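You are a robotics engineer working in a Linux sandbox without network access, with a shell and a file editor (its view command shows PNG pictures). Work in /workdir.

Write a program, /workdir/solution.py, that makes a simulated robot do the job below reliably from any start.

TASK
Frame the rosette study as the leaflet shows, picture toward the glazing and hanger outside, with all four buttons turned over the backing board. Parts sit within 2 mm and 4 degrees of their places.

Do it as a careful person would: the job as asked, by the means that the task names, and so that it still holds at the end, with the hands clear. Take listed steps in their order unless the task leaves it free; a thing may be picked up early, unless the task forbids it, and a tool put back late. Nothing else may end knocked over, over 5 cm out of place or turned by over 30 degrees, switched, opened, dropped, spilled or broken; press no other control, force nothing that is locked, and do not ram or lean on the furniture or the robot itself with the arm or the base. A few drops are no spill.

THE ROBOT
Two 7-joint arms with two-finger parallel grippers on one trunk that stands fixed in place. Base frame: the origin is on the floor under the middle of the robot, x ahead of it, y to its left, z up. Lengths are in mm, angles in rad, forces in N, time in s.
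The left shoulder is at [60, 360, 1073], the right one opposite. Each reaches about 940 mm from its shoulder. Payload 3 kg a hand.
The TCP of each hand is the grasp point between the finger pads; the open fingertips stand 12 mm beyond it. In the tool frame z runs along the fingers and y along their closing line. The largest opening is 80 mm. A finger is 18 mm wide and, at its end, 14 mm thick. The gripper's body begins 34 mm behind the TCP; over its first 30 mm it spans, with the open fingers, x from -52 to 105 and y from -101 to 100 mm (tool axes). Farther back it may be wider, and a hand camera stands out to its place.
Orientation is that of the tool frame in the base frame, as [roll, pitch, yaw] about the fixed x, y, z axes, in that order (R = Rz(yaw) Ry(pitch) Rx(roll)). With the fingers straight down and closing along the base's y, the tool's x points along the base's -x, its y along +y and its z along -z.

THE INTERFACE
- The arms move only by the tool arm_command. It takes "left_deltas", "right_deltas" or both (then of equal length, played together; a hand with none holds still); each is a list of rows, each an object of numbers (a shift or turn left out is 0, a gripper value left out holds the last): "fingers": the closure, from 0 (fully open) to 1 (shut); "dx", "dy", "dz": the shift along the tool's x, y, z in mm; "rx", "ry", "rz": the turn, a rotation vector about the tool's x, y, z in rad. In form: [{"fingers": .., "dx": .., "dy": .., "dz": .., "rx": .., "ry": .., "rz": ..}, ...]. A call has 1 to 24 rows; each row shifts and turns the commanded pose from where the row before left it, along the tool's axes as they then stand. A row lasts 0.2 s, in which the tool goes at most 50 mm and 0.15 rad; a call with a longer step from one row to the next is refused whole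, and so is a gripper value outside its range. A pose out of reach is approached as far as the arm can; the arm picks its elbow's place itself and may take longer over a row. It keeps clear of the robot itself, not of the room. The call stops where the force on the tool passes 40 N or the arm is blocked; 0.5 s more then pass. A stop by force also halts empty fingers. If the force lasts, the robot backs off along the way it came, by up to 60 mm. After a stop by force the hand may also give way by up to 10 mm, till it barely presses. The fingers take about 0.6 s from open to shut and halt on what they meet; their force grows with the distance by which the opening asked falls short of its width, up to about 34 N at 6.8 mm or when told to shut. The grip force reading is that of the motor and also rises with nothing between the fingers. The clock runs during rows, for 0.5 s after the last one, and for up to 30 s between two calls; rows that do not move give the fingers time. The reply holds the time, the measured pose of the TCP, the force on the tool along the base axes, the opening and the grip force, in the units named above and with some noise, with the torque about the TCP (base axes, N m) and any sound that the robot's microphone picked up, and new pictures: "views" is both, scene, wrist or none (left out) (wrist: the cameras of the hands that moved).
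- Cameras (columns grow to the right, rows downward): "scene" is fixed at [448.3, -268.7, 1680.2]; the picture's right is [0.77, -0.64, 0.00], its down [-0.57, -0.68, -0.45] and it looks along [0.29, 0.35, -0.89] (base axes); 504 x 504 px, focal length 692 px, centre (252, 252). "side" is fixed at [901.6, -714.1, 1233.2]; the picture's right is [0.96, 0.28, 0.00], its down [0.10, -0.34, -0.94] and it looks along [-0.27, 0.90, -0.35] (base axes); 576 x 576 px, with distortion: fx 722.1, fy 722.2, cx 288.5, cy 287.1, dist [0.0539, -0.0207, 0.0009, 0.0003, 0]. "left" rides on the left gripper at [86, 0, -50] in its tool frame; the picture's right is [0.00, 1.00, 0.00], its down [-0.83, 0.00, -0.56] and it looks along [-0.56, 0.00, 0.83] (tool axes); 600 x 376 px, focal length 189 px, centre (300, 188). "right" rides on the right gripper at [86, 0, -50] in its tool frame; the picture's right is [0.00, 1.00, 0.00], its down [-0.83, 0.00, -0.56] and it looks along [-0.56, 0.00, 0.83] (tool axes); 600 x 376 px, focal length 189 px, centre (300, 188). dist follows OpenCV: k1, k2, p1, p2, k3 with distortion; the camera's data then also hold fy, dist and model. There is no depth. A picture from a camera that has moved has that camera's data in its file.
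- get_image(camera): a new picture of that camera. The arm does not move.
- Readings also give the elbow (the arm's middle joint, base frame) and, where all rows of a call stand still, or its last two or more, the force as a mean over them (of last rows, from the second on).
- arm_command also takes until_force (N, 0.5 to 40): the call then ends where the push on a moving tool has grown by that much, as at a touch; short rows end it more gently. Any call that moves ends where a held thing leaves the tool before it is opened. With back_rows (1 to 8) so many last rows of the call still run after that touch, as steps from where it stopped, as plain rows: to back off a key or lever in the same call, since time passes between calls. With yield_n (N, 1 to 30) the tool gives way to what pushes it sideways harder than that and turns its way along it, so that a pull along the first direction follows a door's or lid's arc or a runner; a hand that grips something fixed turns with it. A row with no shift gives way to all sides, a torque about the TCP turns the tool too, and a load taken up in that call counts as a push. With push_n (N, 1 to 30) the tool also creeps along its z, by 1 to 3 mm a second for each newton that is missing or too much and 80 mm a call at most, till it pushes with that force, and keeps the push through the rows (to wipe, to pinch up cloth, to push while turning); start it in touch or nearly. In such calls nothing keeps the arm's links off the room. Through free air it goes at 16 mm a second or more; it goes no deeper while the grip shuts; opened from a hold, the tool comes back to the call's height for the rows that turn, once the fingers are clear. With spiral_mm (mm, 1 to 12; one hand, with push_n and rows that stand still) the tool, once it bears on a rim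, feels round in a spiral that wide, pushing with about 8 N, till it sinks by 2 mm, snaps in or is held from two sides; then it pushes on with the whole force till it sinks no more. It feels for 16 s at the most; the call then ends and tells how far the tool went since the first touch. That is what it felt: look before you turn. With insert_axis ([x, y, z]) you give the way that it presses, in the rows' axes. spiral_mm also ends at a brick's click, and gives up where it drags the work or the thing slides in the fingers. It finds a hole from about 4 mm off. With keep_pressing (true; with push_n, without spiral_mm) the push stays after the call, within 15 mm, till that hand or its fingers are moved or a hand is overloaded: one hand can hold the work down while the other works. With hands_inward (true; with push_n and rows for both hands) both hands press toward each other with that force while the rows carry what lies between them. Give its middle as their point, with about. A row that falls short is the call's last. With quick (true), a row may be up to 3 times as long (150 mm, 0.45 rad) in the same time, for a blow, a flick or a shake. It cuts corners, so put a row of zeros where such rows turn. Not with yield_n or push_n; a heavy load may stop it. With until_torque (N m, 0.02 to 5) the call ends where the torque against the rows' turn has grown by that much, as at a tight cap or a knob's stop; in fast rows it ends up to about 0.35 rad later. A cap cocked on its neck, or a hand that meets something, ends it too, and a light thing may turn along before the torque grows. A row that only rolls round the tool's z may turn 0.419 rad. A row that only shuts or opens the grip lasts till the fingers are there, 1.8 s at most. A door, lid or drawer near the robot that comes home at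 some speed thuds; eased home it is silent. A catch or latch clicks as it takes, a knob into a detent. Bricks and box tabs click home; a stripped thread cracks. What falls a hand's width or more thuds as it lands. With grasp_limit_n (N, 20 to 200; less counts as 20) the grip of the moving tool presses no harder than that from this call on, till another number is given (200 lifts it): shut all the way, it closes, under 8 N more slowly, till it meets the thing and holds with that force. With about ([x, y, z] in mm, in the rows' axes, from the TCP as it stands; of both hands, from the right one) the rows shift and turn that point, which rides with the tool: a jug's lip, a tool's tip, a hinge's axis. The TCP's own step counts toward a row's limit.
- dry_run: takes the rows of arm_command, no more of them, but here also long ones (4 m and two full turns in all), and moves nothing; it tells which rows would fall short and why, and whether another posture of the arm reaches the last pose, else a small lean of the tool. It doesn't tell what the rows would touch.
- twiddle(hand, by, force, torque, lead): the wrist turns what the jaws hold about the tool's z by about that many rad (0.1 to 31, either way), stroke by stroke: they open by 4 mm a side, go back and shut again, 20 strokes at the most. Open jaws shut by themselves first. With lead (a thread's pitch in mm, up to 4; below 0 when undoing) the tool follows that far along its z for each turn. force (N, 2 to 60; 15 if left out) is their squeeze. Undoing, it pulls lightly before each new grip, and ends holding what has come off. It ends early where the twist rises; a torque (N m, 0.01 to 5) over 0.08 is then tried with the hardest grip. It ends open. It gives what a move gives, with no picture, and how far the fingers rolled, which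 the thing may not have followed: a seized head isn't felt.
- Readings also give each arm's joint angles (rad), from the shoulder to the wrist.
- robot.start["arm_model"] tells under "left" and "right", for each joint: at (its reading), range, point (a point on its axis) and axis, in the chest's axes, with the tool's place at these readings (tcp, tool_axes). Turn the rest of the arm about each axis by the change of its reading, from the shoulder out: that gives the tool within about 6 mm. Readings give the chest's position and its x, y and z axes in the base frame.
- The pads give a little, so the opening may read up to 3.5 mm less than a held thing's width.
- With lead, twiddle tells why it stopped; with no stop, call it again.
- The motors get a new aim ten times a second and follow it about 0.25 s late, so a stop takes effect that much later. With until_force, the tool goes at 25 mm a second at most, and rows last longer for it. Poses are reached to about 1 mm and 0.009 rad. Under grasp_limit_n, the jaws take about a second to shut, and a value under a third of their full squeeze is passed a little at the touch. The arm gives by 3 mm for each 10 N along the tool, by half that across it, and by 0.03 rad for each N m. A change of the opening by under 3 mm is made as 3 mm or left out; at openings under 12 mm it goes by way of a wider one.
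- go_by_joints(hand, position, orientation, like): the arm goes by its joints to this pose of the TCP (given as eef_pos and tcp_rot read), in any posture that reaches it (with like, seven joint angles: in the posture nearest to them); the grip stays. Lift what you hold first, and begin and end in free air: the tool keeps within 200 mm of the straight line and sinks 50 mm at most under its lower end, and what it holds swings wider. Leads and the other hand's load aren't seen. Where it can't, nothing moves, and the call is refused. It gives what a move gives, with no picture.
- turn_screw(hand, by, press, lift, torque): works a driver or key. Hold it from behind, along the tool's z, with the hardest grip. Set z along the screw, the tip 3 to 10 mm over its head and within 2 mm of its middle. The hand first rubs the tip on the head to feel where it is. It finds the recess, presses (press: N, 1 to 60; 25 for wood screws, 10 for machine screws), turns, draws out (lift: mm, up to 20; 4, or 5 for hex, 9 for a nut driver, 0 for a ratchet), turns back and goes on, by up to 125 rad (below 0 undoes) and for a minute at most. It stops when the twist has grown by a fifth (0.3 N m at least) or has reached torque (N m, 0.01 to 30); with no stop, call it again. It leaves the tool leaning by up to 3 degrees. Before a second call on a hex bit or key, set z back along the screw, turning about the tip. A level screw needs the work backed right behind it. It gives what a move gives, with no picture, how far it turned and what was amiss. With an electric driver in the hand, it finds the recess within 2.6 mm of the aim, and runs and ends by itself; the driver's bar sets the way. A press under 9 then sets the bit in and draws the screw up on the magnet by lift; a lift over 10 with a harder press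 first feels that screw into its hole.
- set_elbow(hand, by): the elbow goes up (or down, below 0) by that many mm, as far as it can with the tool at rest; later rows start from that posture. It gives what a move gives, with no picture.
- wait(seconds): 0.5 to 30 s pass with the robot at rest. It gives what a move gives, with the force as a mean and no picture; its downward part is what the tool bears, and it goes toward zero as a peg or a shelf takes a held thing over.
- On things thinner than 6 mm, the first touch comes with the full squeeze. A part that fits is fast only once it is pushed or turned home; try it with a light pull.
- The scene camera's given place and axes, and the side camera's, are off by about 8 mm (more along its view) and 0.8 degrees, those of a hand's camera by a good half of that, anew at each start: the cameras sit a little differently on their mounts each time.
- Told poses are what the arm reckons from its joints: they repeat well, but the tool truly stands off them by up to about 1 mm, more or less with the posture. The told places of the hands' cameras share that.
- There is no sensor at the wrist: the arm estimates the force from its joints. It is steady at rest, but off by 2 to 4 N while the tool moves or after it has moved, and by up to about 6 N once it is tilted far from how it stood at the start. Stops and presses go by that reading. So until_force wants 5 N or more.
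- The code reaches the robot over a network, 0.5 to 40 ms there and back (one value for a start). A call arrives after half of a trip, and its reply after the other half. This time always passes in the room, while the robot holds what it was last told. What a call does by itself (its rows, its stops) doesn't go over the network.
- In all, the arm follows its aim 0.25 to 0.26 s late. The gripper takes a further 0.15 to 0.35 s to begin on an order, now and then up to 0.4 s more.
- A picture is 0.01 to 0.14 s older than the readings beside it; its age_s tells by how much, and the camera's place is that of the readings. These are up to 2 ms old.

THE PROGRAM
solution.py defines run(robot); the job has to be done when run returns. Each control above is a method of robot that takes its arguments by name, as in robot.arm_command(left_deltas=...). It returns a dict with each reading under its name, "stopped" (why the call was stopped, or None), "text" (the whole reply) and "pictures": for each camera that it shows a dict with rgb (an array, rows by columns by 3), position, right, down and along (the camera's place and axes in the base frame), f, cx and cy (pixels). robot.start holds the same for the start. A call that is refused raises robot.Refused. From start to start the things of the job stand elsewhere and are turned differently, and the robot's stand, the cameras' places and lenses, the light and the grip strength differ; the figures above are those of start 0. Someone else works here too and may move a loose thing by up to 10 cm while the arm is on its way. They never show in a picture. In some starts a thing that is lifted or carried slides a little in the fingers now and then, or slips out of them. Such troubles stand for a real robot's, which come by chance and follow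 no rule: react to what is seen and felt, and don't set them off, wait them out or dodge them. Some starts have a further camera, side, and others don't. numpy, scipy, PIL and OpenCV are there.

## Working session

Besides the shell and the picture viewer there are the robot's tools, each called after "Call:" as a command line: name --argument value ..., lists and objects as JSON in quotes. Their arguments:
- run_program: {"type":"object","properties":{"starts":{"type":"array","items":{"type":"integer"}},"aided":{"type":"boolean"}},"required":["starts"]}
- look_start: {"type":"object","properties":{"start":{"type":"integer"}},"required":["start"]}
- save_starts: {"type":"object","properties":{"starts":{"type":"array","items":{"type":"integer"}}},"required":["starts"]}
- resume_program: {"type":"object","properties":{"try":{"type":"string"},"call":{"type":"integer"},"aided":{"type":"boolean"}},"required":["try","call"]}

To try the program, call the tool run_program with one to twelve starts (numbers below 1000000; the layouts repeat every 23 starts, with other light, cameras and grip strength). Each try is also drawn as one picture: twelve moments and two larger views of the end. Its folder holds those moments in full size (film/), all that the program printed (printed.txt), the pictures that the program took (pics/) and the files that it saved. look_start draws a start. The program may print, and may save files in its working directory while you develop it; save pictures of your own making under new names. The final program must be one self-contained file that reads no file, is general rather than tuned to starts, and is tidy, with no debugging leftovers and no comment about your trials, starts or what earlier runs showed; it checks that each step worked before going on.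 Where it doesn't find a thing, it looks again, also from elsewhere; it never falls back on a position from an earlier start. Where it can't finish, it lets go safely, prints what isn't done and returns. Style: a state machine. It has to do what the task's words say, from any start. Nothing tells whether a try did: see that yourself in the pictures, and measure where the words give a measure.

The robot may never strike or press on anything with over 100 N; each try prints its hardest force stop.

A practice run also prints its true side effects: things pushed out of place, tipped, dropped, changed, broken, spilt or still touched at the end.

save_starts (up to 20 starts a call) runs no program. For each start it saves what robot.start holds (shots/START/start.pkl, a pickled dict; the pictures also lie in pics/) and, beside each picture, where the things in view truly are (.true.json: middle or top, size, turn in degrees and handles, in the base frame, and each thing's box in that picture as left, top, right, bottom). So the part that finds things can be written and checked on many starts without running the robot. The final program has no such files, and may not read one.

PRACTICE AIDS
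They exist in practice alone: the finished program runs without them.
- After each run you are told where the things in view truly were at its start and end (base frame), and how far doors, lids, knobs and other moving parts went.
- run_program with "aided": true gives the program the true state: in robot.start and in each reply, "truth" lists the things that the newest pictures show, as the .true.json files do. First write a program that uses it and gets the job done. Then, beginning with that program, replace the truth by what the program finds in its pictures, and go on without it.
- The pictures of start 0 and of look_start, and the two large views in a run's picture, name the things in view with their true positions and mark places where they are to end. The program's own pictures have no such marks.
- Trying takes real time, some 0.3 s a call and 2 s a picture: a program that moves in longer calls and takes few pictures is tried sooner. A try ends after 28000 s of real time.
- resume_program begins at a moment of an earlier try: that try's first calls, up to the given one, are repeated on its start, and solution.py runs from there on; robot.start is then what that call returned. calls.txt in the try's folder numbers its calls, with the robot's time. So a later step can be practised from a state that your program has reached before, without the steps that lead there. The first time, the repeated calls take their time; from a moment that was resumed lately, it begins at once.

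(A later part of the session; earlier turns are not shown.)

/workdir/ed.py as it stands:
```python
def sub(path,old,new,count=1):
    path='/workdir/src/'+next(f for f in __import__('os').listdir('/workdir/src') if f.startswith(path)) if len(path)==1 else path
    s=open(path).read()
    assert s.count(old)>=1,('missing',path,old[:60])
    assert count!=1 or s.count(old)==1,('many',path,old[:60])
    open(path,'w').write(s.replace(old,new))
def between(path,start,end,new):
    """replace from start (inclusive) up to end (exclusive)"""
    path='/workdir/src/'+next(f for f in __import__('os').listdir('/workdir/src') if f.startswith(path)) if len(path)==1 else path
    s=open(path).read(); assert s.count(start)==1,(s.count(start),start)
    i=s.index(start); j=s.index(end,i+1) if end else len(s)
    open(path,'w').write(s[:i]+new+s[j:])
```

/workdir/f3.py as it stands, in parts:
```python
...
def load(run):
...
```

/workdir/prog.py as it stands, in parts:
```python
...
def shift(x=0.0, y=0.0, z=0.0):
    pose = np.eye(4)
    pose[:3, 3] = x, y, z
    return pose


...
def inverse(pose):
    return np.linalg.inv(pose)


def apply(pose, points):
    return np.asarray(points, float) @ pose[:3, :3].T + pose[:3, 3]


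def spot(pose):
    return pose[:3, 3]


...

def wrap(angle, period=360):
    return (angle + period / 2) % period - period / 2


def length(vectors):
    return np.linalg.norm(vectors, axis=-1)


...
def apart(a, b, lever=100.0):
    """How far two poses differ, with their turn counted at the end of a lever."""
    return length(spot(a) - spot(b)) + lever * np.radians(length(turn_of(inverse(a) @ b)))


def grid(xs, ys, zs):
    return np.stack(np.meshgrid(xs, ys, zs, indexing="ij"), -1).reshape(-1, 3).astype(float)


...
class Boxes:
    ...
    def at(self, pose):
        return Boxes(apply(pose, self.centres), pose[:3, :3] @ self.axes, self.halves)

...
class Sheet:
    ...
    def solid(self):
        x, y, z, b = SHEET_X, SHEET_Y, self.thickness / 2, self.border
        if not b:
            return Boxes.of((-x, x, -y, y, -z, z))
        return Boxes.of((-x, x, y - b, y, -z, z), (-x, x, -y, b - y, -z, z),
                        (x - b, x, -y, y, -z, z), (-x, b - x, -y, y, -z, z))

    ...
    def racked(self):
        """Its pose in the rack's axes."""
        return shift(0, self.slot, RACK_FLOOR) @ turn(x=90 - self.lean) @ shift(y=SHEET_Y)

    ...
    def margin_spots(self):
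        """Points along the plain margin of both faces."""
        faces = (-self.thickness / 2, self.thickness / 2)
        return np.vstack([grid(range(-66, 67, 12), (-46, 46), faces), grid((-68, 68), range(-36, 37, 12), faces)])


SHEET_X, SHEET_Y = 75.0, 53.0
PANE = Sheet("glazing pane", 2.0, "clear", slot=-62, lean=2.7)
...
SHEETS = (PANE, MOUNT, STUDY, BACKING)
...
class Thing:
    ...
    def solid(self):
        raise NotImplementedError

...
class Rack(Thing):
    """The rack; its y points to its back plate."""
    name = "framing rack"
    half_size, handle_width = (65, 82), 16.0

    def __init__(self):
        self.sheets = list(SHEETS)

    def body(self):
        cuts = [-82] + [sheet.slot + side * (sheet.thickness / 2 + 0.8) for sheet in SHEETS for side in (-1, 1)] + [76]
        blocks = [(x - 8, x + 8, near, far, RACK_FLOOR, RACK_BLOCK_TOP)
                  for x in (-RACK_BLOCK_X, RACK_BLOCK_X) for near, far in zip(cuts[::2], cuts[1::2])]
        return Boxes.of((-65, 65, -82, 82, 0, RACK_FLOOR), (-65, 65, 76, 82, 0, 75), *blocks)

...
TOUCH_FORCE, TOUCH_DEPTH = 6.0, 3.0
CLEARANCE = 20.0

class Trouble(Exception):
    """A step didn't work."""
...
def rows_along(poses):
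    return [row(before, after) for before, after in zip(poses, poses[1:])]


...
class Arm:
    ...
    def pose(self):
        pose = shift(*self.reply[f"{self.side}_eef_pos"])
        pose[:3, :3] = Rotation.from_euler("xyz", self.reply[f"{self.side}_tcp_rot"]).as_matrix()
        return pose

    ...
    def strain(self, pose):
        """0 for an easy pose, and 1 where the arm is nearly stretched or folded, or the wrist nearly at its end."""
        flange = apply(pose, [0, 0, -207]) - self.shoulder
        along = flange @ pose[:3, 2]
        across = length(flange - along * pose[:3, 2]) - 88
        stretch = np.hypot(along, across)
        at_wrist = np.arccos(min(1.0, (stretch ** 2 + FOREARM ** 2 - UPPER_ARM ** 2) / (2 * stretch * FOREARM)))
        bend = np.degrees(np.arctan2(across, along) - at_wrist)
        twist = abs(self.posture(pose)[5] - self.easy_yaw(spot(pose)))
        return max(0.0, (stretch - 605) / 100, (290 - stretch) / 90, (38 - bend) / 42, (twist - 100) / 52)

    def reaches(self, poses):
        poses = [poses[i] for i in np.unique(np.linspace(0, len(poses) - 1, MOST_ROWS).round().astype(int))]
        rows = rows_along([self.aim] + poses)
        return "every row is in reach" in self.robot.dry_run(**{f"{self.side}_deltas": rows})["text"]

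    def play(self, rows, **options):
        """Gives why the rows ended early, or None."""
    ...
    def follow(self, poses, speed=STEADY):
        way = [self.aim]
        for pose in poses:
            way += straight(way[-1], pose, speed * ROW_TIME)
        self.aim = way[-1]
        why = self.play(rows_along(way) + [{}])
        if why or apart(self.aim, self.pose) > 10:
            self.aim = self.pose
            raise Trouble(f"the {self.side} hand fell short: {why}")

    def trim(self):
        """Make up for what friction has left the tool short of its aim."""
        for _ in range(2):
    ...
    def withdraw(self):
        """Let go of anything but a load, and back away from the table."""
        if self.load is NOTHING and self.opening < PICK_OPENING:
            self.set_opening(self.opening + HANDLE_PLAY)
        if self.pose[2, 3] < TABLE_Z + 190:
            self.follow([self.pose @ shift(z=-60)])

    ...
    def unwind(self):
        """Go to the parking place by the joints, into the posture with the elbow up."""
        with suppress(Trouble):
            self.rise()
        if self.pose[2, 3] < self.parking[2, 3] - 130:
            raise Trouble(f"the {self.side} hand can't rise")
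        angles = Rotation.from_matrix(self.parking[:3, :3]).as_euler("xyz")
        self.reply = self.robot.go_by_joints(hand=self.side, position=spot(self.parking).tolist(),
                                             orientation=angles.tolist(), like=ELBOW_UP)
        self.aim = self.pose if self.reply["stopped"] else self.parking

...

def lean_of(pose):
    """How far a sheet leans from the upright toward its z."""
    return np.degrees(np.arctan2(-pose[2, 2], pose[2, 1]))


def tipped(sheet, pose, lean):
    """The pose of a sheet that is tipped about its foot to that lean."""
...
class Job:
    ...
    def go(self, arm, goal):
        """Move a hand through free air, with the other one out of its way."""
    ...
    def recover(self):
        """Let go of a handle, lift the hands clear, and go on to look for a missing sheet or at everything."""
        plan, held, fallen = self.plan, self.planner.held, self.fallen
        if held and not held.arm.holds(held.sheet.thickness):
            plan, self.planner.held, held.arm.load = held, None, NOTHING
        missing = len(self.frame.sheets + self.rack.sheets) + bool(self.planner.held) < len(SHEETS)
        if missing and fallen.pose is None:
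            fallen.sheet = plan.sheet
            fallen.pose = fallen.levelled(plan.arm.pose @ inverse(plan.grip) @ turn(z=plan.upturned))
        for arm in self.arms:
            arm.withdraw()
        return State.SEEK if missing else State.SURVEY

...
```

```bash
cd /workdir; python3 sm.py 033 | cut -c1-420; echo; grep -n -m1 -B8 -A16 "PRINT" runs/033_start1001/out.txt | cut -c1-260; echo;  grep -n -m1 -B8 -A8 "PRINT" runs/033_start1002/out.txt | cut -c1-260; echo; grep -n -m1 -B5 -A8 "PRINT" runs/033_start1003/out.txt | cut -c1-260
```

```text
033_start1000: [ 1.6 -1.5 -9.2 -0.4 0. 0.6]
  #18 pane r u42 g0 h180 T1.5 L-1.2,-1.1,0.2 P3.3 P3.1
  #51 mount r u42 g0 h180 T1.3 L0.5,-3.9,0.2
  #74 NOTE unwind right [-2.044, -0.175, 2.417, 2.667, -0.131, 0.41, 0.48] P3.1 P2.9
  #87 study r u42 g0 h180 T1.1 L-1.1,-3.7,0.1 P3.2 P3.0
  #121 board r u42 g0 h180 T5.9 L3.2,-1.4,2.2 T0.7 L-1.2,-3.7,0.1 P3.1 P3.0 rB1 rB3 rB2 rB2
  #215 DRAG picture frame right by [-40.   0.] h[-75.    0.2]
  #215 NOTE unwind right [-1.922, 0.274, 2.094, 2.813, -0.489, 0.51, 0.503] rB0
  #238 DRAG picture frame right by [39.  -2.6] h[75.   0.2]
  [256   382] real 557s cpu 35s {'frame': 0.64, 'rack': 0.72, 'sheet': 0.56}
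033_start1001: [-3.6 2.2 3.6 0. -0. 0.4]
  #18 pane r u-42 g0 h180 T0.9 L-0.1,-1.9,0.3 P2.8 P2.9
  #53 mount r u-42 g0 h180 T1.1 L0.4,-2.8,0.3 P2.9 P2.9
  #87 DRAG framing rack right by [-58.  -15.5] h[-40.  -72.7]
  #99 study r u-42 g0 h180 T6.8 L-4.1,-3.3,3.5 T1.0 L0.9,-2.2,0.4 P3.2 P3.3
  #144 board r u-42 g0 h180
  #149 PRINT pick: the right hand fell short: None
  #150 PRINT recover: the right hand fell short: None
  #152 ! arm_command right hand out of reach, approached as far as the arm can: row 3 (row 3: the arm is stretched; short by 12.0 mm and 
  #152 PRINT recover: the right hand fell short: out of reach
  #153 ! arm_command right hand out of reach, approached as far as the arm can: row 2 (row 2: the arm is stretched; short by 13.0 mm and 
  #153 PRINT recover: the right hand fell short: out of reach
  #158 NOTE fallen 0.85 [ 807.8 -136.9  820.9] yaw -63 tilt 86 true [810.0, -136.0, 821.0] yaw -63.0 tilt 86 z [768.0, 874.0]
  #163 NOTE fallen 0.90 [ 808.  -136.7  820.3] yaw -63 tilt 87 true [810.0, -136.0, 821.0] yaw -63.0 tilt 86 z [768.0, 874.0]
  #163 board r u-42 g-15 h180 T4.7 L-4.6,-1.,2.6 T1.3 L1.,-4.,0.3 P3.3 P3.2 rB0 rB1
  #233 DRAG picture frame right by [-28.3 -28.3] h[ 0. 53.] rB2 rB3
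  #270 DRAG picture frame right by [29.3 30.7] h[-0.1 53. ]
  #282 DRAG framing rack right by [59.5 14.7] h[-40.  -43.7]
  [298   419] real 621s cpu 47s {'frame': 0.75, 'rack': 0.61, 'sheet': 0.46}
033_start1002: [ 0. -4.8 -14. -0.7 -0.2 -0.1]
  #18 pane r u-42 g-15 h0 T1.0 L1.1,-1.4,0.5 P3.5 P3.5
  #53 mount r u-42 g-15 h0
  #62 ! arm_command stopped in row 5 (right hand): the held thing left the tool; the commanded pose is now the measured one
  #62 PRINT pick: the right hand fell short: stopped in row 5 (right hand): the held thing left the tool; the commanded pose is now the 
  #69 NOTE fallen 0.68 [822.2 -63.1 814.3] yaw -35 tilt 62 true [796.0, -82.0, 821.0] yaw -31.0 tilt 88 z [768.0, 874.0]
  #74 NOTE fallen 0.64 [797.1 -82.3 820.4] yaw -31 tilt 88 true [796.0, -82.0, 821.0] yaw -31.0 tilt 88 z [768.0, 874.0]
  #74 PRINT choose: the next step is out of reach
  #80 NOTE fallen 0.65 [796.9 -82.4 821.3] yaw -31 tilt 88 true [796.0, -82.0, 821.0] yaw -31.0 tilt 88 z [768.0, 874.0]
  #85 NOTE fallen 0.66 [797.2 -82.3 821.5] yaw -31 tilt 87 true [796.0, -82.0, 821.0] yaw -31.0 tilt 88 z [768.0, 874.0]
  #85 PRINT choose: the next step is out of reach
  #91 NOTE fallen 0.65 [796.7 -82.4 821.6] yaw -31 tilt 88 true [796.0, -82.0, 821.0] yaw -31.0 tilt 88 z [768.0, 874.0]
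  #96 NOTE fallen 0.67 [797.1 -82.3 820.6] yaw -31 tilt 88 true [796.0, -82.0, 821.0] yaw -31.0 tilt 88 z [768.0, 874.0]
  #96 PRINT choose: the next step is out of reach
  #102 NOTE fallen 0.68 [796.5 -82.4 821.4] yaw -31 tilt 88 true [796.0, -82.0, 821.0] yaw -31.0 tilt 88 z [768.0, 874.0]
  #107 NOTE fallen 0.68 [797.1 -82.1 820.4] yaw -31 tilt 88 true [796.0, -82.0, 821.0] yaw -31.0 tilt 88 z [768.0, 874.0]
  #107 PRINT choose: the next step is out of reach
  #113 NOTE fallen 0.68 [796.5 -82.3 821.2] yaw -31 tilt 88 true [796.0, -82.0, 821.0] yaw -31.0 tilt 88 z [768.0, 874.0]
  #118 NOTE fallen 0.68 [797.2 -82.3 820.5] yaw -31 tilt 88 true [796.0, -82.0, 821.0] yaw -31.0 tilt 88 z [768.0, 874.0]
  #118 PRINT choose: the next step is out of reach
  #124 NOTE fallen 0.66 [796.5 -82.1 820.8] yaw -31 tilt 88 true [796.0, -82.0, 821.0] yaw -31.0 tilt 88 z [768.0, 874.0]
  #129 NOTE fallen 0.66 [797.  -82.2 820.5] yaw -31 tilt 88 true [796.0, -82.0, 821.0] yaw -31.0 tilt 88 z [768.0, 874.0]
  #129 PRINT choose: the next step is out of reach
  #135 NOTE fallen 0.66 [796.6 -82.6 821.4] yaw -31 tilt 88 true [796.0, -82.0, 821.0] yaw -31.0 tilt 88 z [768.0, 874.0]
  #140 NOTE fallen 0.66 [797.3 -82.3 820.1] yaw -31 tilt 88 true [796.0, -82.0, 821.0] yaw -31.0 tilt 88 z [768.0, 874.0]
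  #140 PRINT choose: the next step is out of reach
  #146 NOTE fallen 0.65 [796.5 -82.3 821.2] yaw -31 tilt 88 true [796.0, -82.0, 821.0] yaw -31.0 tilt 88 z [768.0, 874.0]
  #151 NOTE fallen 0.66 [796.9 -82.1 820.6] yaw -31 tilt 88 true [796.0, -82.0, 821.0] yaw -31.0 tilt 88 z [768.0, 874.0]
  #151 PRINT choose: the next step is out of reach
  #157 NOTE fallen 0.67 [796.  -82.5 822.2] yaw -31 tilt 88 true [796.0, -82.0, 821.0] yaw -31.0 tilt 88 z [768.0, 874.0]
  #162 NOTE fallen 0.67 [797.  -82.4 820.6] yaw -31 tilt 88 true [796.0, -82.0, 821.0] yaw -31.0 tilt 88 z [768.0, 874.0]
  #162 PRINT choose: the next step is out of reach
  #168 NOTE fallen 0.66 [796.2 -82.3 821.8] yaw -31 tilt 88 true [796.0, -82.0, 821.0] yaw -31.0 tilt 88 z [768.0, 874.0]
  #173 NOTE fallen 0.67 [797.  -82.1 820.5] yaw -31 tilt 88 true [796.0, -82.0, 821.0] yaw -31.0 tilt 88 z [768.0, 874.0]
  #173 PRINT choose: the next step is out of reach
  #179 NOTE fallen 0.66 [796.6 -82.  820.6] yaw -31 tilt 88 true [796.0, -82.0, 821.0] yaw -31.0 tilt 88 z [768.0, 874.0]
  #184 NOTE fallen 0.67 [797.1 -82.  820.3] yaw -31 tilt 88 true [796.0, -82.0, 821.0] yaw -31.0 tilt 88 z [768.0, 874.0]
  #184 PRINT choose: the next step is out of reach
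  #190 NOTE fallen 0.65 [796.5 -82.6 821.2] yaw -31 tilt 88 true [796.0, -82.0, 821.0] yaw -31.0 tilt 88 z [768.0, 874.0]
  #195 NOTE fallen 0.68 [796.9 -82.2 820. ] yaw -31 tilt 88 true [796.0, -82.0, 821.0] yaw -31.0 tilt 88 z [768.0, 874.0]
  #195 PRINT choose: the next step is out of reach
  #196 PRINT Not done: the window mount isn't in the frame.
  #196 PRINT Not done: the rosette study isn't in the frame.
  #196 PRINT Not done: the backing board isn't in the frame.
  #196 PRINT Not done: 4 of the buttons aren't turned.
  [196   332] real 463s cpu 102s {'frame': 0.78, 'rack': 0.74, 'sheet': 0.65}
033_start1003: [ 3.8 -2. -7.6 -0.2 0.3 -0.2]
  #18 pane r u-42 g-15 h0
  #28 ! arm_command stopped in row 4 (right hand): the held thing left the tool; the commanded pose is now the measured one
  #28 PRINT pick: the right hand fell short: stopped in row 4 (right hand): the held thing left the tool; the commanded pose is now the 
  #35 NOTE fallen 0.85 [ 823.7 -110.6  822. ] yaw -19 tilt 87 true [797.0, -176.0, 821.0] yaw -19.0 tilt 94 z [768.0, 874.0]
  #40 NOTE fallen 0.88 [ 824.  -110.4  821.7] yaw -19 tilt 87 true [797.0, -176.0, 821.0] yaw -19.0 tilt 94 z [768.0, 874.0]
  #45 NOTE fallen 0.89 [ 824.7 -109.5  821.8] yaw -19 tilt 88 true [797.0, -176.0, 821.0] yaw -19.0 tilt 94 z [768.0, 874.0]
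  #45 pane r u-42 g-15 h0 T0.5 L-0.4,-1.4,0.3 P4.0 P4.3
  #78 mount r u-42 g-15 h0 T6.9 L0.9,-5.8,0.4 P4.4 P4.2
  #111 study r u-42 g-15 h0 T1.1 L0.5,-1.4,3. T0.8 L-0.5,-2.,0.6 P4.6 P4.6
  #156 board r u-42 g-15 h0 T0.3 L0.8,-4.7,0.6 P4.5 P4.5 rB1 rB2
  #215 DRAG picture frame right by [-40.   0.] h[-0.2 53. ] rB3 rB0
  #251 DRAG picture frame right by [42.   3.6] h[-0.3 53. ]
  [268   394] real 588s cpu 41s {'frame': 0.78, 'rack': 0.78, 'sheet': 0.71}
033_start1004: [-0.3 1.8 4.1 0.2 -0.1 -0.2]
  #18 pane l u-42 g-15 h0 T12.3 L-11.,-0.2,5.1 T0.7 L-1.3,-5.7,-0. P3.3 P3.1
  #63 mount l u-42 g-15 h0 T9.7 L1.,-5.8,0.2 P3.3 P3.3
  #97 study l u-42 g-15 h0 T7.3 L-4.2,-2.2,3.5 T1.4 L0.8,-3.1,0.6 P3.7 P3.5
  #140 DRAG framing rack left by [-38.6  10.4] h[-40.  -72.5]
  #152 board l u-42 g-15 h0 T5.1 L-4.7,-2.2,2.1 T1.3 L1.3,-4.7,-0. P3.5 P3.4 lB3 lB2 lB1
  #233 DRAG picture frame left by [-28.3 -28.3] h[-75.   -0.3] lB0
  #257 DRAG framing rack left by [ 39.4 -10.2] h[-40.  -72.5]
  #269 DRAG picture frame left by [29.5 33.6] h[75.  0.]
  [286   404] real 600s cpu 38s {'frame': 0.8, 'rack': 0.68, 'sheet': 0.58}
033_start1005: [-0.5 1.6 6.5 -0.7 -0.8 0.4]
  #18 pane r u42 g0 h180
  #22 pane r u42 g0 h180 T0.6 L-0.5,-1.6,0.3 P3.5 P3.5
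  #56 mount r u42 g0 h180 T1.5 L-1.2,-2.3,0.2 P3.8 P3.6
  #90 study r u42 g0 h180 T1.4 L-1.1,-2.9,0.4 P3.7 P3.7
  #124 board r u42 g0 h180 T2.3 L0.2,-2.4,0.2 P3.7 P3.7 rB1 rB2 rB0 rB3
  [212   311] real 480s cpu 36s {'frame': 0.73, 'rack': 0.75, 'sheet': 0.65}
033_start1006: [ 1.2 -2.7 -1.6 0.2 0.2 -0.2]
  #18 pane l u-42 g-15 h180 T0.3 L-0.3,-2.4,0.6 P3.5 P3.6
  #51 mount l u-42 g-15 h180 T8.5 L8.6,-6.3,4.6 T2.3 L-0.2,-6.9,0.5 P3.5 P3.6
  #96 study l u-42 g-15 h180 T1.1 L0.4,-5.2,0.8 P3.7 P4.0
  #129 board l u-42 g-15 h180 T1.1 L-0.7,-4.8,0.5 P3.6 P3.8 lB2 lB1 lB0 lB3
  [216   313] real 487s cpu 35s {'frame': 0.71, 'rack': 0.66, 'sheet': 0.57}
033_start1007: [ 0.7 0.8 -7.5 -0.6 -0.7 0.1]
  #18 pane r u-42 g0 h180
  #23 pane r u-42 g0 h180 T0.0 L0.6,-2.1,0.2 P3.0 P3.0
  #56 mount r u-42 g0 h180 T8.8 L-5.4,-4.8,4.2 T1.8 L-6.8,-3.9,4.4 T2.4 L1.4,-1.6,0.2 P2.9 P3.0
  #112 study r u-42 g0 h180 T1.1 L0.6,-3.5,0.3 P3.3 P3.2
  #146 board r u-42 g0 h180 T0.7 L1.4,-3.7,0.2 P3.0 P3.1 rB0 rB1
  #204 DRAG picture frame right by [-60.   0.] h[75.   0.4] rB0 rB2 rB3
  [257   367] real 563s cpu 39s {'frame': 0.72, 'rack': 0.79, 'sheet': 0.59}
033_start1008: [-3.8 -4. 1.9 0.2 0. 0.4]
  #18 pane r u-42 g0 h0 T0.5 L-0.6,-1.6,0.2 P3.2 P3.2
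  #52 mount r u-42 g0 h0 T1.1 L0.4,-2.5,0.1 P3.3 P3.3
  #87 study r u-42 g0 h0 T1.5 L-0.4,-2.3,0.4 P3.4 P3.5
  #120 board r u-42 g0 h0 T1.3 L0.6,-2.7,0.1 P3.2 P3.3 rB0 rB2 rB1
  #190 DRAG picture frame right by [-20.   0.] h[ 0. 53.] rB3
  #213 NOTE unwind right [-1.792, 0.145, 1.868, 2.697, -0.29, 0.501, -2.751]
  [220   336] real 495s cpu 30s {'frame': 0.8, 'rack': 0.82, 'sheet': 0.76}
033_start1009: [-3.7 3.9 10.8 -0.1 0.1 0.3]
  #18 pane r u-42 g-15 h0 T1.5 L-0.1,-2.6,0.3 P3.0 P3.3
  #54 mount r u-42 g-15 h0 T1.4 L-0.7,-3.5,0.5 P2.9 P3.2
  #89 study r u-42 g-15 h0 T3.6 L0.6,-3.4,0.8 P3.3 P3.4
  #124 DRAG framing rack right by [-34.6 -20. ] h[-40.  -72.7]
  #135 board r u-42 g-15 h0 T0.8 L-0.9,-3.7,0.4 P3.1 P3.0 rB2 rB0 rB1 [ 3.2 -1.8 -0.1 -0.2 -0.1 0.2] lB3
  #232 DRAG framing rack right by [34.3 19.7] h[-40.  -72.7]
  [251   388] real 573s cpu 43s {'frame': 0.7, 'rack': 0.72, 'sheet': 0.63}
033_start1010: [ 2. 4. 5.4 0.1 -0. 0. ]
  #18 pane l u-42 g-15 h180 T0.8 L-1.1,-5.4,0.3 P3.3 P3.2
  #52 mount l u-42 g-15 h180 T1.0 L1.2,-4.8,0.4 P3.2 P3.4
  #86 study l u-42 g-15 h180 T5.1 L1.5,-5.5,0.8 P3.4 P3.3
  #120 DRAG framing rack left by [-19.3   5.2] h[-40.  -72.5]
  #131 board l u-42 g-15 h180 T1.7 L0.4,-5.5,0.1 P3.2 P3.5 lB0 lB1 lB2 lB3
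  [219   321] real 482s cpu 35s {'frame': 0.76, 'rack': 0.79, 'sheet': 0.7}
033_start1011: [-0.5 -2.5 8.3 -0. 0.3 -0.5]
  #18 pane l u-42 g-15 h180 T1.0 L-0.2,-2.2,0.8 P3.7 P3.8
  #50 DRAG picture frame left by [-52. -30.] h[-13.  66.] [-0.4 -2.7 -0.4 0.1 -0.6 0.4]
  #77 mount r u42 g-15 h180 T1.2 L-0.6,-3.6,0.2 P3.3 P3.4
  #111 study r u42 g-15 h180 T0.5 L-0.6,-2.,0.7 P3.5 P3.4
  #145 board r u42 g-15 h180 T1.4 L-0.,-2.7,0.3 P3.4 P3.4 rB2 rB1 lB3 lB0
  #228 DRAG picture frame left by [56.6 25.3] h[ 0.1 53. ]
  [245   358] real 534s cpu 47s {'frame': 0.74, 'rack': 0.76, 'sheet': 0.72}

62-[130   193] LOWER 
63-[133   203] PRESS 
64-[137   205]   see frame 0.81 moved 1.4 err [ 0.5 -1.8  0.  -0.2]
65-[139   210]   touch short 3.2 True [-0.8, -0.9, 1.3]
66-[142   215]   touch short 3.3 True [-1.1, -1.7, 0.5]
67-[144   217] PICK backing board right u-42 g0 h180
68-[148   221]   see  rack 0.83 moved 0.9 err [ 0.3 -1.4 -0.   0.1]
69-[148   221]   sheet 0.52 at [ 813.8 -133.4  820.9] true [810.0, -136.0, 821.0] yaw -63.0 tilt 86 z [768.0, 874.0]
70:[149   224] PRINT pick: the right hand fell short: None
71-[149   224] RECOVER 
72-[150   226] PRINT recover: the right hand fell short: None
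73-[150   226] RECOVER 
74-[152   228]   ! arm_command right hand out of reach, approached as far as the arm can: row 3 (row 3: the arm is stretched; short by 12.0 mm and 0.0 rad)
75-[152   228] PRINT recover: the right hand fell short: out of reach
76-[152   228] RECOVER 
77-[153   228]   ! arm_command right hand out of reach, approached as far as the arm can: row 2 (row 2: the arm is stretched; short by 13.0 mm and 0.0 rad)
78-[153   228] PRINT recover: the right hand fell short: out of reach
79-[153   228] RECOVER 
80-[153   228] SEEK 
81-[158   232] NOTE fallen 0.85 [ 807.8 -136.9  820.9] yaw -63 tilt 86 true [810.0, -136.0, 821.0] yaw -63.0 tilt 86 z [768.0, 874.0]
82-[163   238] NOTE fallen 0.90 [ 808.  -136.7  820.3] yaw -63 tilt 87 true [810.0, -136.0, 821.0] yaw -63.0 tilt 86 z [768.0, 874.0]
83-[163   238]   see  rack 0.88 moved 1.7 err [-0.5 -0.9 -0.   0.5]
84-[163   238] PICK backing board right u-42 g-15 h180
85-[168   248]   see  rack 0.80 moved 1.5 err [ 0.3 -1.1 -0.   0.2]
86-[168   248]   sheet 0.46 at [ 813.9 -139.6  821. ] true [810.0, -136.0, 821.0] yaw -63.0 tilt 86 z [768.0, 874.0]

21-[ 42    76] PRESS 
22-[ 46    78]   see frame 0.89 moved 3.4 err [-0.   2.1 -0.  -0. ]
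23-[ 48    83]   touch short 3.5 False [-0.9, 2.5, 5.3]
24-[ 51    89]   touch short 3.5 False [1.1, 2.3, 2.6]
25-[ 53    91] PICK window mount right u-42 g-15 h0
26-[ 57    96]   see  rack 0.77 moved 1.4 err [ 1.6 -0.2  0.  -0.4]
27-[ 57    96]   sheet 0.65 at [810.8 -85.  820.7] true [809.0, -84.0, 821.0] yaw -30.0 tilt 95 z [768.0, 874.0]
28-[ 62   104]   ! arm_command stopped in row 5 (right hand): the held thing left the tool; the commanded pose is now the measured one
29:[ 62   104] PRINT pick: the right hand fell short: stopped in row 5 (right hand): the held thing left the tool; the commanded pose is now the measured one
30-[ 62   104] RECOVER 
31-[ 64   107] SEEK 
32-[ 69   112] NOTE fallen 0.68 [822.2 -63.1 814.3] yaw -35 tilt 62 true [796.0, -82.0, 821.0] yaw -31.0 tilt 88 z [768.0, 874.0]
33-[ 74   118] NOTE fallen 0.64 [797.1 -82.3 820.4] yaw -31 tilt 88 true [796.0, -82.0, 821.0] yaw -31.0 tilt 88 z [768.0, 874.0]
34-[ 74   118]   see  rack 0.76 moved 1.6 err [ 2.1  0.1 -0.   0.3]
35-[ 74   118] PRINT choose: the next step is out of reach
36-[ 74   118] RECOVER 
37-[ 75   126] SEEK 

10-[ 18    30]   mounting [ 3.8 -2.  -7.6 -0.2  0.3 -0.2] [0.88, 0.91, 0.93, 0.92] [657.8  20.1 778. ] true [658.0, 21.0, 769.0] yaw 53.0 tilt 0 z [760.0, 778.0]
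11-[ 18    30] PICK glazing pane right u-42 g-15 h0
12-[ 23    43]   see  rack 0.80 moved 0.6 err [-0.  -1.2  0.  -0.4]
13-[ 23    43]   sheet 0.83 at [ 800.6 -178.4  820.9] true [802.0, -178.0, 821.0] yaw -19.0 tilt 93 z [768.0, 874.0]
14-[ 28    51]   ! arm_command stopped in row 4 (right hand): the held thing left the tool; the commanded pose is now the measured one
15:[ 28    51] PRINT pick: the right hand fell short: stopped in row 4 (right hand): the held thing left the tool; the commanded pose is now the measured one
16-[ 28    51] RECOVER 
17-[ 30    54] SEEK 
18-[ 35    57] NOTE fallen 0.85 [ 823.7 -110.6  822. ] yaw -19 tilt 87 true [797.0, -176.0, 821.0] yaw -19.0 tilt 94 z [768.0, 874.0]
19-[ 40    63] NOTE fallen 0.88 [ 824.  -110.4  821.7] yaw -19 tilt 87 true [797.0, -176.0, 821.0] yaw -19.0 tilt 94 z [768.0, 874.0]
20-[ 45    68] NOTE fallen 0.89 [ 824.7 -109.5  821.8] yaw -19 tilt 88 true [797.0, -176.0, 821.0] yaw -19.0 tilt 94 z [768.0, 874.0]
21-[ 45    68]   see  rack 0.83 moved 0.8 err [-0.5 -0.8 -0.  -0.2]
22-[ 45    68] PICK glazing pane right u-42 g-15 h0
23-[ 49    77]   see  rack 0.78 moved 0.4 err [-0.4 -0.8 -0.  -0.1]
```

```bash
cd /workdir && python3 - <<'E'
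import pickle,numpy as np
np.set_printoptions(precision=2,suppress=True,linewidth=200)
Q=pickle.load(open('runs/033_start1001/joints.pkl','rb'))
for q in Q:
    if 141<=q[0]<=172 or 99<=q[0]<=108: print(q[0],np.array(q[1]),np.array(q[3]),np.array(q[5]))
E
sed -n '140,156p' runs/033_start1001/calls.txt | cut -c1-200; grep -n "racked()" src/*.py | cut -c1-170; grep -n "rack.sheets\|self.sheets" src/*.py drop.py dev.py t4.py dbg.py f3.py c1.py| cut -c1-170
```

```text
101 [ 0.27  0.67  0.08  1.49 -0.07  1.03  1.45] [ 725.8 -131.2  917.7] [-3.09  0.01  2.06]
102 [ 0.27  0.67  0.08  1.49 -0.07  1.03  1.45] [ 725.8 -131.2  917.7] [-3.09  0.01  2.06]
104 [ 0.28  0.83  0.07  1.36 -0.07  0.94  1.46] [ 759.3 -116.7  866.6] [3.12 0.   2.05]
105 [ 0.28  0.83  0.07  1.36 -0.07  0.94  1.47] [ 759.5 -116.6  865.6] [3.12 0.   2.04]
106 [ 0.28  0.83  0.07  1.36 -0.06  0.95  1.46] [ 759.1 -118.4  865.5] [ 3.13 -0.    2.04]
107 [ 0.28  0.83  0.07  1.36 -0.06  0.94  1.46] [ 759.3 -118.3  865.5] [ 3.13 -0.    2.05]
108 [ 0.28  0.75  0.07  1.35 -0.05  1.04  1.46] [ 759.2 -118.6  920.9] [ 3.13 -0.    2.04]
141 [ 0.45  0.86  0.09  1.49 -0.1   0.79  1.49] [678.5  -6.4 797.3] [3.14 0.01 2.23]
142 [ 0.45  0.89  0.08  1.48 -0.1   0.78  1.49] [678.7  -6.1 786.3] [3.14 0.01 2.23]
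143 [ 0.45  0.86  0.09  1.49 -0.1   0.79  1.48] [678.3  -6.7 797.2] [3.14 0.01 2.23]
144 [ 0.45  0.79  0.09  1.51 -0.09  0.85  1.48] [678.5  -6.5 836.6] [3.14 0.01 2.23]
146 [ 0.33  0.79  0.02  1.28 -0.03  1.12  1.45] [ 757.3 -115.8  918.2] [-3.1   0.01  2.05]
147 [ 0.33  0.79  0.02  1.28 -0.03  1.12  1.45] [ 757.2 -115.7  918.1] [-3.1   0.01  2.05]
149 [ 0.34  1.12  0.02  0.77 -0.03  1.31  1.45] [799.6 -93.  884.1] [-3.08  0.    2.05]
150 [ 0.34  1.12  0.01  0.66 -0.02  1.43  1.45] [800.5 -92.8 926. ] [-3.08  0.    2.05]
151 [ 0.34  1.12  0.02  0.66 -0.02  1.43  1.45] [800.5 -92.8 926. ] [-3.08  0.    2.05]
152 [ 0.35  1.23  0.01  0.4  -0.02  1.58  1.45] [801.  -91.9 949.4] [-3.08  0.    2.05]
153 [ 0.35  1.19  0.01  0.45 -0.02  1.57  1.45] [799.6 -92.6 961.5] [-3.08  0.    2.05]
155 [ 0.21  0.7   0.11  1.44 -0.1   0.8   0.49] [ 791.7 -138.8  942.3] [3.05 0.19 2.99]
157 [ 0.21  0.7   0.11  1.44 -0.1   0.8   0.49] [ 791.7 -138.7  942.2] [3.05 0.19 2.99]
160 [-0.1   0.77  0.53  1.42 -0.48  0.86 -1.76] [ 791.3 -139.2  942.4] [-2.95 -0.09 -0.84]
162 [-0.1   0.77  0.53  1.42 -0.48  0.86 -1.76] [ 791.3 -139.1  942.5] [-2.95 -0.09 -0.85]
165 [ 0.48  0.77 -0.13  1.33 -0.18  1.06  1.3 ] [ 759.2 -115.8  919.9] [-3.05  0.23  2.33]
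166 [ 0.52  0.79 -0.18  1.31 -0.15  1.08  1.55] [ 756.7 -114.6  917.4] [-3.09  0.26  2.06]
167 [ 0.52  0.79 -0.18  1.31 -0.15  1.08  1.55] [ 756.6 -114.6  917.5] [-3.09  0.26  2.06]
169 [ 0.49  1.02 -0.17  1.03 -0.13  1.1   1.56] [ 796.4 -101.2  866.5] [-3.12  0.26  2.04]
170 [ 0.49  1.03 -0.17  1.01 -0.13  1.12  1.56] [ 795.9 -101.7  865.4] [-3.11  0.26  2.05]
171 [ 0.49  1.02 -0.17  1.03 -0.13  1.1   1.57] [ 796.1 -101.2  866.1] [-3.12  0.26  2.04]
172 [ 0.49  1.02 -0.17  1.03 -0.13  1.1   1.57] [ 796.1 -101.2  866. ] [-3.12  0.26  2.04]
140 210.7 s arm_command
141 212.6 s arm_command
142 215.0 s arm_command
143 215.9 s arm_command
144 217.2 s arm_command
145 217.2 s dry_run
146 219.5 s arm_command
147 220.6 s arm_command
148 220.6 s get_image
149 223.9 s arm_command
150 225.6 s arm_command
151 226.5 s arm_command
152 227.6 s arm_command
153 228.5 s arm_command
154 228.5 s dry_run
155 231.0 s arm_command
156 231.0 s get_image
src/b_things.py:222:        return sum((sheet.solid().at(sheet.racked()) for sheet in self.sheets), self.body())
src/b_things.py:229:        tops = [apply(sheet.racked(), [[-SHEET_X, SHEET_Y, 0], [SHEET_X, SHEET_Y, 0]]).round()
src/b_things.py:236:        return [("brown", RACK_BLOCKS)] + [(sheet.colour, apply(sheet.racked(), sheet.margin_spots()))
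src/e_scene.py:35:        nearest = min((length(spot(self.rack.pose @ sheet.racked()) - spot(pose)) for sheet in self.rack.sheets), default=99)
src/f_plans.py:74:            pick = scene.rack.pose @ self.sheet.racked() @ self.grip
src/g_job.py:164:        self.go(arm, self.rack.pose @ sheet.racked() @ shift(0, 50, 45) @ grip)
src/g_job.py:170:        guesses = [self.rack.pose @ shift(x=x) @ sheet.racked() for x in range(-15, 16, 3)]
src/g_job.py:327:            poses = [self.rack.pose @ sheet.racked(), *fallen_poses(sheet, views, fallen.pose)]
src/g_job.py:345:            if apart(twin, self.rack.pose @ sheet.racked(), lever=50) < 16:
src/g_job.py:385:                self.go(held.arm, self.rack.pose @ held.sheet.racked() @ shift(y=40) @ held.grip)
src/b_things.py:124:        self.sheets, self.way_round = [], None
src/b_things.py:129:        self.sheets.append(sheet)
src/b_things.py:133:            self.sheets.pop()
src/b_things.py:137:        return REBATE_DEPTH - sum(sheet.thickness for sheet in self.sheets)
src/b_things.py:159:        if MOUNT not in self.sheets:
src/b_things.py:179:        right = view.has_colour(points[view.shows(points, self.placed())], self.sheets[-1].colour)
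src/b_things.py:213:        self.sheets = list(SHEETS)
src/b_things.py:222:        return sum((sheet.solid().at(sheet.racked()) for sheet in self.sheets), self.body())
src/b_things.py:230:                for sheet in self.sheets]
src/b_things.py:237:                                           for sheet in self.sheets if sheet is not PANE]
src/e_scene.py:35:        nearest = min((length(spot(self.rack.pose @ sheet.racked()) - spot(pose)) for sheet in self.rack.sheets), default=99)
src/f_plans.py:73:        if self.sheet in scene.rack.sheets:
src/g_job.py:169:        self.rack.sheets.remove(sheet)
src/g_job.py:311:        missing = len(self.frame.sheets + self.rack.sheets) + bool(self.planner.held) < len(SHEETS)
src/g_job.py:347:                self.rack.sheets.insert(0, sheet)
drop.py:7:    return dict(start={k:v for k,v in start.items() if k!='pictures'},poses=[t.pose for t in j.scene.things],nf=len(j.frame.sheets),nr=len(j.rack.sheets),turned
drop.py:11:    j.frame.sheets=list(P.SHEETS[:s['nf']]); j.rack.sheets=list(P.SHEETS[4-s['nr']:]); j.frame.turned=s['turned']; j.scene.table.evidence=s['ev']
dev.py:50:        v.no=S['n']; LOG.append(pickle.dumps(dict(no=v.no,cam=cam,rgb=v.raw,told=v.told,pose=v.pose,focal=v.focal,centre=v.centre,blockers=vars(v.blockers),trut
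t4.py:34:        if isinstance(p,P.SheetPlan): sc.rack.sheets.remove(p.sheet); sc.frame.sheets.append(p.sheet); sc.frame.way_round=p.hinge
dbg.py:37:        sc.frame.sheets=list(P.SHEETS[:d['framed']]); sc.rack.sheets=list(P.SHEETS[4-d['racked']:]); sc.frame.turned=d['turned']
```

```bash
cd /workdir && python3 - <<'E'
from ed import *
sub('b','''    """The rack; its y points to its back plate."""''','''    """The rack, with the poses of the sheets that stand in it; its y points to its back plate."""''')
sub('b','self.sheets = list(SHEETS)\n','''self.sheets = {sheet: sheet.racked() for sheet in SHEETS}

    def take_back(self, sheet, pose):
        """Count the sheet as racked again if it stands somewhere in its slot; tells whether it does."""
        local = inverse(self.pose) @ pose
        place = shift(x=local[0, 3]) @ replace(sheet, lean=np.clip(-lean_of(local), -5, 5)).racked()
        if apart(local, place, lever=50) < 10:
            self.sheets[sheet] = place
        return sheet in self.sheets
''')
sub('b','return sum((sheet.solid().at(sheet.racked()) for sheet in self.sheets), self.body())','return sum((sheet.solid().at(place) for sheet, place in self.sheets.items()), self.body())')
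sub('b','''        tops = [apply(sheet.racked(), [[-SHEET_X, SHEET_Y, 0], [SHEET_X, SHEET_Y, 0]]).round()
                for sheet in self.sheets]''','''        tops = [apply(place, grid((-SHEET_X, SHEET_X), [SHEET_Y], [0])).round() for place in self.sheets.values()]''')
sub('b','''[(sheet.colour, apply(sheet.racked(), sheet.margin_spots()))
                                           for sheet in self.sheets if sheet is not PANE]''','''[(sheet.colour, apply(place, sheet.margin_spots()))
                                           for sheet, place in self.sheets.items() if sheet is not PANE]''')
sub('e','''        nearest = min((length(spot(self.rack.pose @ sheet.racked()) - spot(pose)) for sheet in self.rack.sheets), default=99)
        return nearest > 12 and Boxes''','''        if any(length(spot(self.rack.pose @ place) - spot(pose)) < 12 for place in self.rack.sheets.values()):
            return False
        return Boxes''')
sub('f','pick = scene.rack.pose @ self.sheet.racked() @ self.grip','pick = scene.rack.pose @ scene.rack.sheets[self.sheet] @ self.grip')
lean='''def lean_of(pose):
    """How far a sheet leans from the upright toward its z."""
    return np.degrees(np.arctan2(-pose[2, 2], pose[2, 1]))


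'''
sub('f',lean,'')
sub('a','def wrap(angle',lean.replace('How far a sheet leans from the upright toward its z','How far the pose\'s y leans from the upright toward its z')+'def wrap(angle')
sub('g','self.go(arm, self.rack.pose @ sheet.racked() @ shift(0, 50, 45) @ grip)','self.go(arm, self.rack.pose @ self.rack.sheets[sheet] @ shift(0, 50, 45) @ grip)')
sub('g','''        self.rack.sheets.remove(sheet)
        guesses = [self.rack.pose @ shift(x=x) @ sheet.racked() for''','''        place = self.rack.sheets.pop(sheet)
        guesses = [self.rack.pose @ shift(x=x) @ place for''')
sub('g','len(self.frame.sheets + self.rack.sheets) + bool','len(self.frame.sheets) + len(self.rack.sheets) + bool')
sub('g','''            if apart(twin, self.rack.pose @ sheet.racked(), lever=50) < 16:
                fallen.pose = None
                self.rack.sheets.insert(0, sheet)
''','''            if self.rack.take_back(sheet, twin):
                fallen.pose = None
''')
sub('d','(stretch - 605) / 100','(stretch - 605) / 94')
sub('d','''        why = self.play(rows_along(way) + [{}])
        if why or apart(self.aim, self.pose) > 10:
            self.aim = self.pose
            raise Trouble(f"the {self.side} hand fell short: {why}")
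''','''        why = self.play(rows_along(way) + [{}])
        if not why and apart(self.aim, self.pose) > MOST_LAG:
            why = self.play([{}] * 8)
        if why or apart(self.aim, self.pose) > MOST_LAG:
            self.aim = self.pose
            raise Trouble(why or f"the {self.side} hand fell short")
''')
sub('d','CLEARANCE = 20.0','CLEARANCE, MOST_LAG = 20.0, 10.0')
sub('d','''        """Let go of anything but a load, and back away from the table."""''','''        """Let go of anything but a load, and back away from the table as far as the arm reaches."""''')
sub('d','''            self.follow([self.pose @ shift(z=-60)])''','''            with suppress(Trouble):
                self.follow([self.pose @ shift(z=-60)])''')
sub('g','''            with suppress(Trouble):
                arm.withdraw()''','''            arm.withdraw()''')
sub('drop.py','j.rack.sheets=list(P.SHEETS[4-s[\'nr\']:])','j.rack.sheets={q:q.racked() for q in P.SHEETS[4-s[\'nr\']:]}')
sub('dbg.py','sc.rack.sheets=list(P.SHEETS[4-d[\'racked\']:])','sc.rack.sheets={q:q.racked() for q in P.SHEETS[4-d[\'racked\']:]}')
sub('t4.py','sc.rack.sheets.remove(','sc.rack.sheets.pop(')
E
./build.sh; cat t4.py; nproc; grep -n "rack.sheets" f3.py c1.py
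```

```text
import pickle,time,sys,types
from dbg import *
from truth import truth
np.set_printoptions(precision=0,suppress=True,linewidth=170)
def desc(p,pl):
    c=f'{p.cost(pl.scene):.1f}'
    if isinstance(p,P.SheetPlan): return f"{p.arm.side[0]}{'+' if p.grip[0,3]>0 else '-'}g{np.degrees(np.arcsin(p.grip[1,0])):.0f}h{p.hinge//180}({c})"
    if isinstance(p,P.ButtonPlan): return f"{p.arm.side[0]}B{p.index}({c})"
    return f"DRAG {p.thing.name[-5:]} {p.arm.side[0]} {(P.spot(p.goal)-P.spot(p.thing.pose))[:2]} h{P.spot(p.handle)[:2]} t{np.degrees(np.arccos(-p.handle[2,2])):.0f}({c})"
ims=[]
for i in map(int,sys.argv[1:]):
    s=pickle.load(open(f'shots/{i}/start.pkl','rb')); rb=types.SimpleNamespace(start=s); t0=time.time()
    arms=[P.Arm(rb,h) for h in('right','left')]; sc=P.Scene()
    views=[P.View(c,s['pictures'][c],None,arms[0].blockers(c)+arms[1].blockers(c)) for c in('scene','left','right')]
    hint=views[0].on_level(views[0].centre[None],760)[0]
    TP=true_poses(truth(i)); out=[]
    for th in sc.things:
        sc.survey(th,views,hint,450)
        if th.name in TP: out.append(f'{P.length(err(th.pose,TP[th.name])[:2]):.0f}'); th.pose=TP[th.name]
    for v in views: sc.table.add(v,sc.solid())
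    im=cv2.cvtColor(cv2.resize((128+np.sign(sc.table.evidence)*60).astype('u1'),None,fx=3,fy=3,interpolation=0),8)
    def draw(th,col):
        for b in th.placed().corners().reshape(-1,8,3): cv2.polylines(im,[cv2.convexHull(((b[:,:2]-sc.table.ORIGIN)[:,::-1]*.3+1).astype('i4'))],True,col)
    for th in sc.things: draw(th,(0,0,255))
    pl=P.Planner(sc,arms); home=sc.rack.pose; t0=time.time()
    while 1:
        n=4-len(sc.frame.sheets)
        if n: f,things=pl.sheet_plans,(sc.rack,sc.frame)
        elif (n:=len(sc.frame.open_buttons())): f,things=pl.button_plans,(sc.frame,)
        else: break
        p=pl.first_plan(f,n,things)
        if not p: out.append('FAIL'); break
        out.append(desc(p,pl)); pl.working=p.arm
        if isinstance(p,P.SheetPlan): sc.rack.sheets.pop(p.sheet); sc.frame.sheets.append(p.sheet); sc.frame.way_round=p.hinge
        elif isinstance(p,P.ButtonPlan): sc.frame.turned[p.index]=90
        else: p.thing.pose=p.goal; draw(p.thing,(255,0,0))
    if sc.rack.pose is not home:
        p=pl.drag_plan(sc.rack,home); out.append(desc(p,pl) if p else 'NOBACK')
    print(i,*out,f'{time.time()-t0:.0f}s',flush=True); ims.append(im[::-1,::-1].copy())
import mont; mont.mont(ims,'v/a.jpg',5,.8)
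2
```

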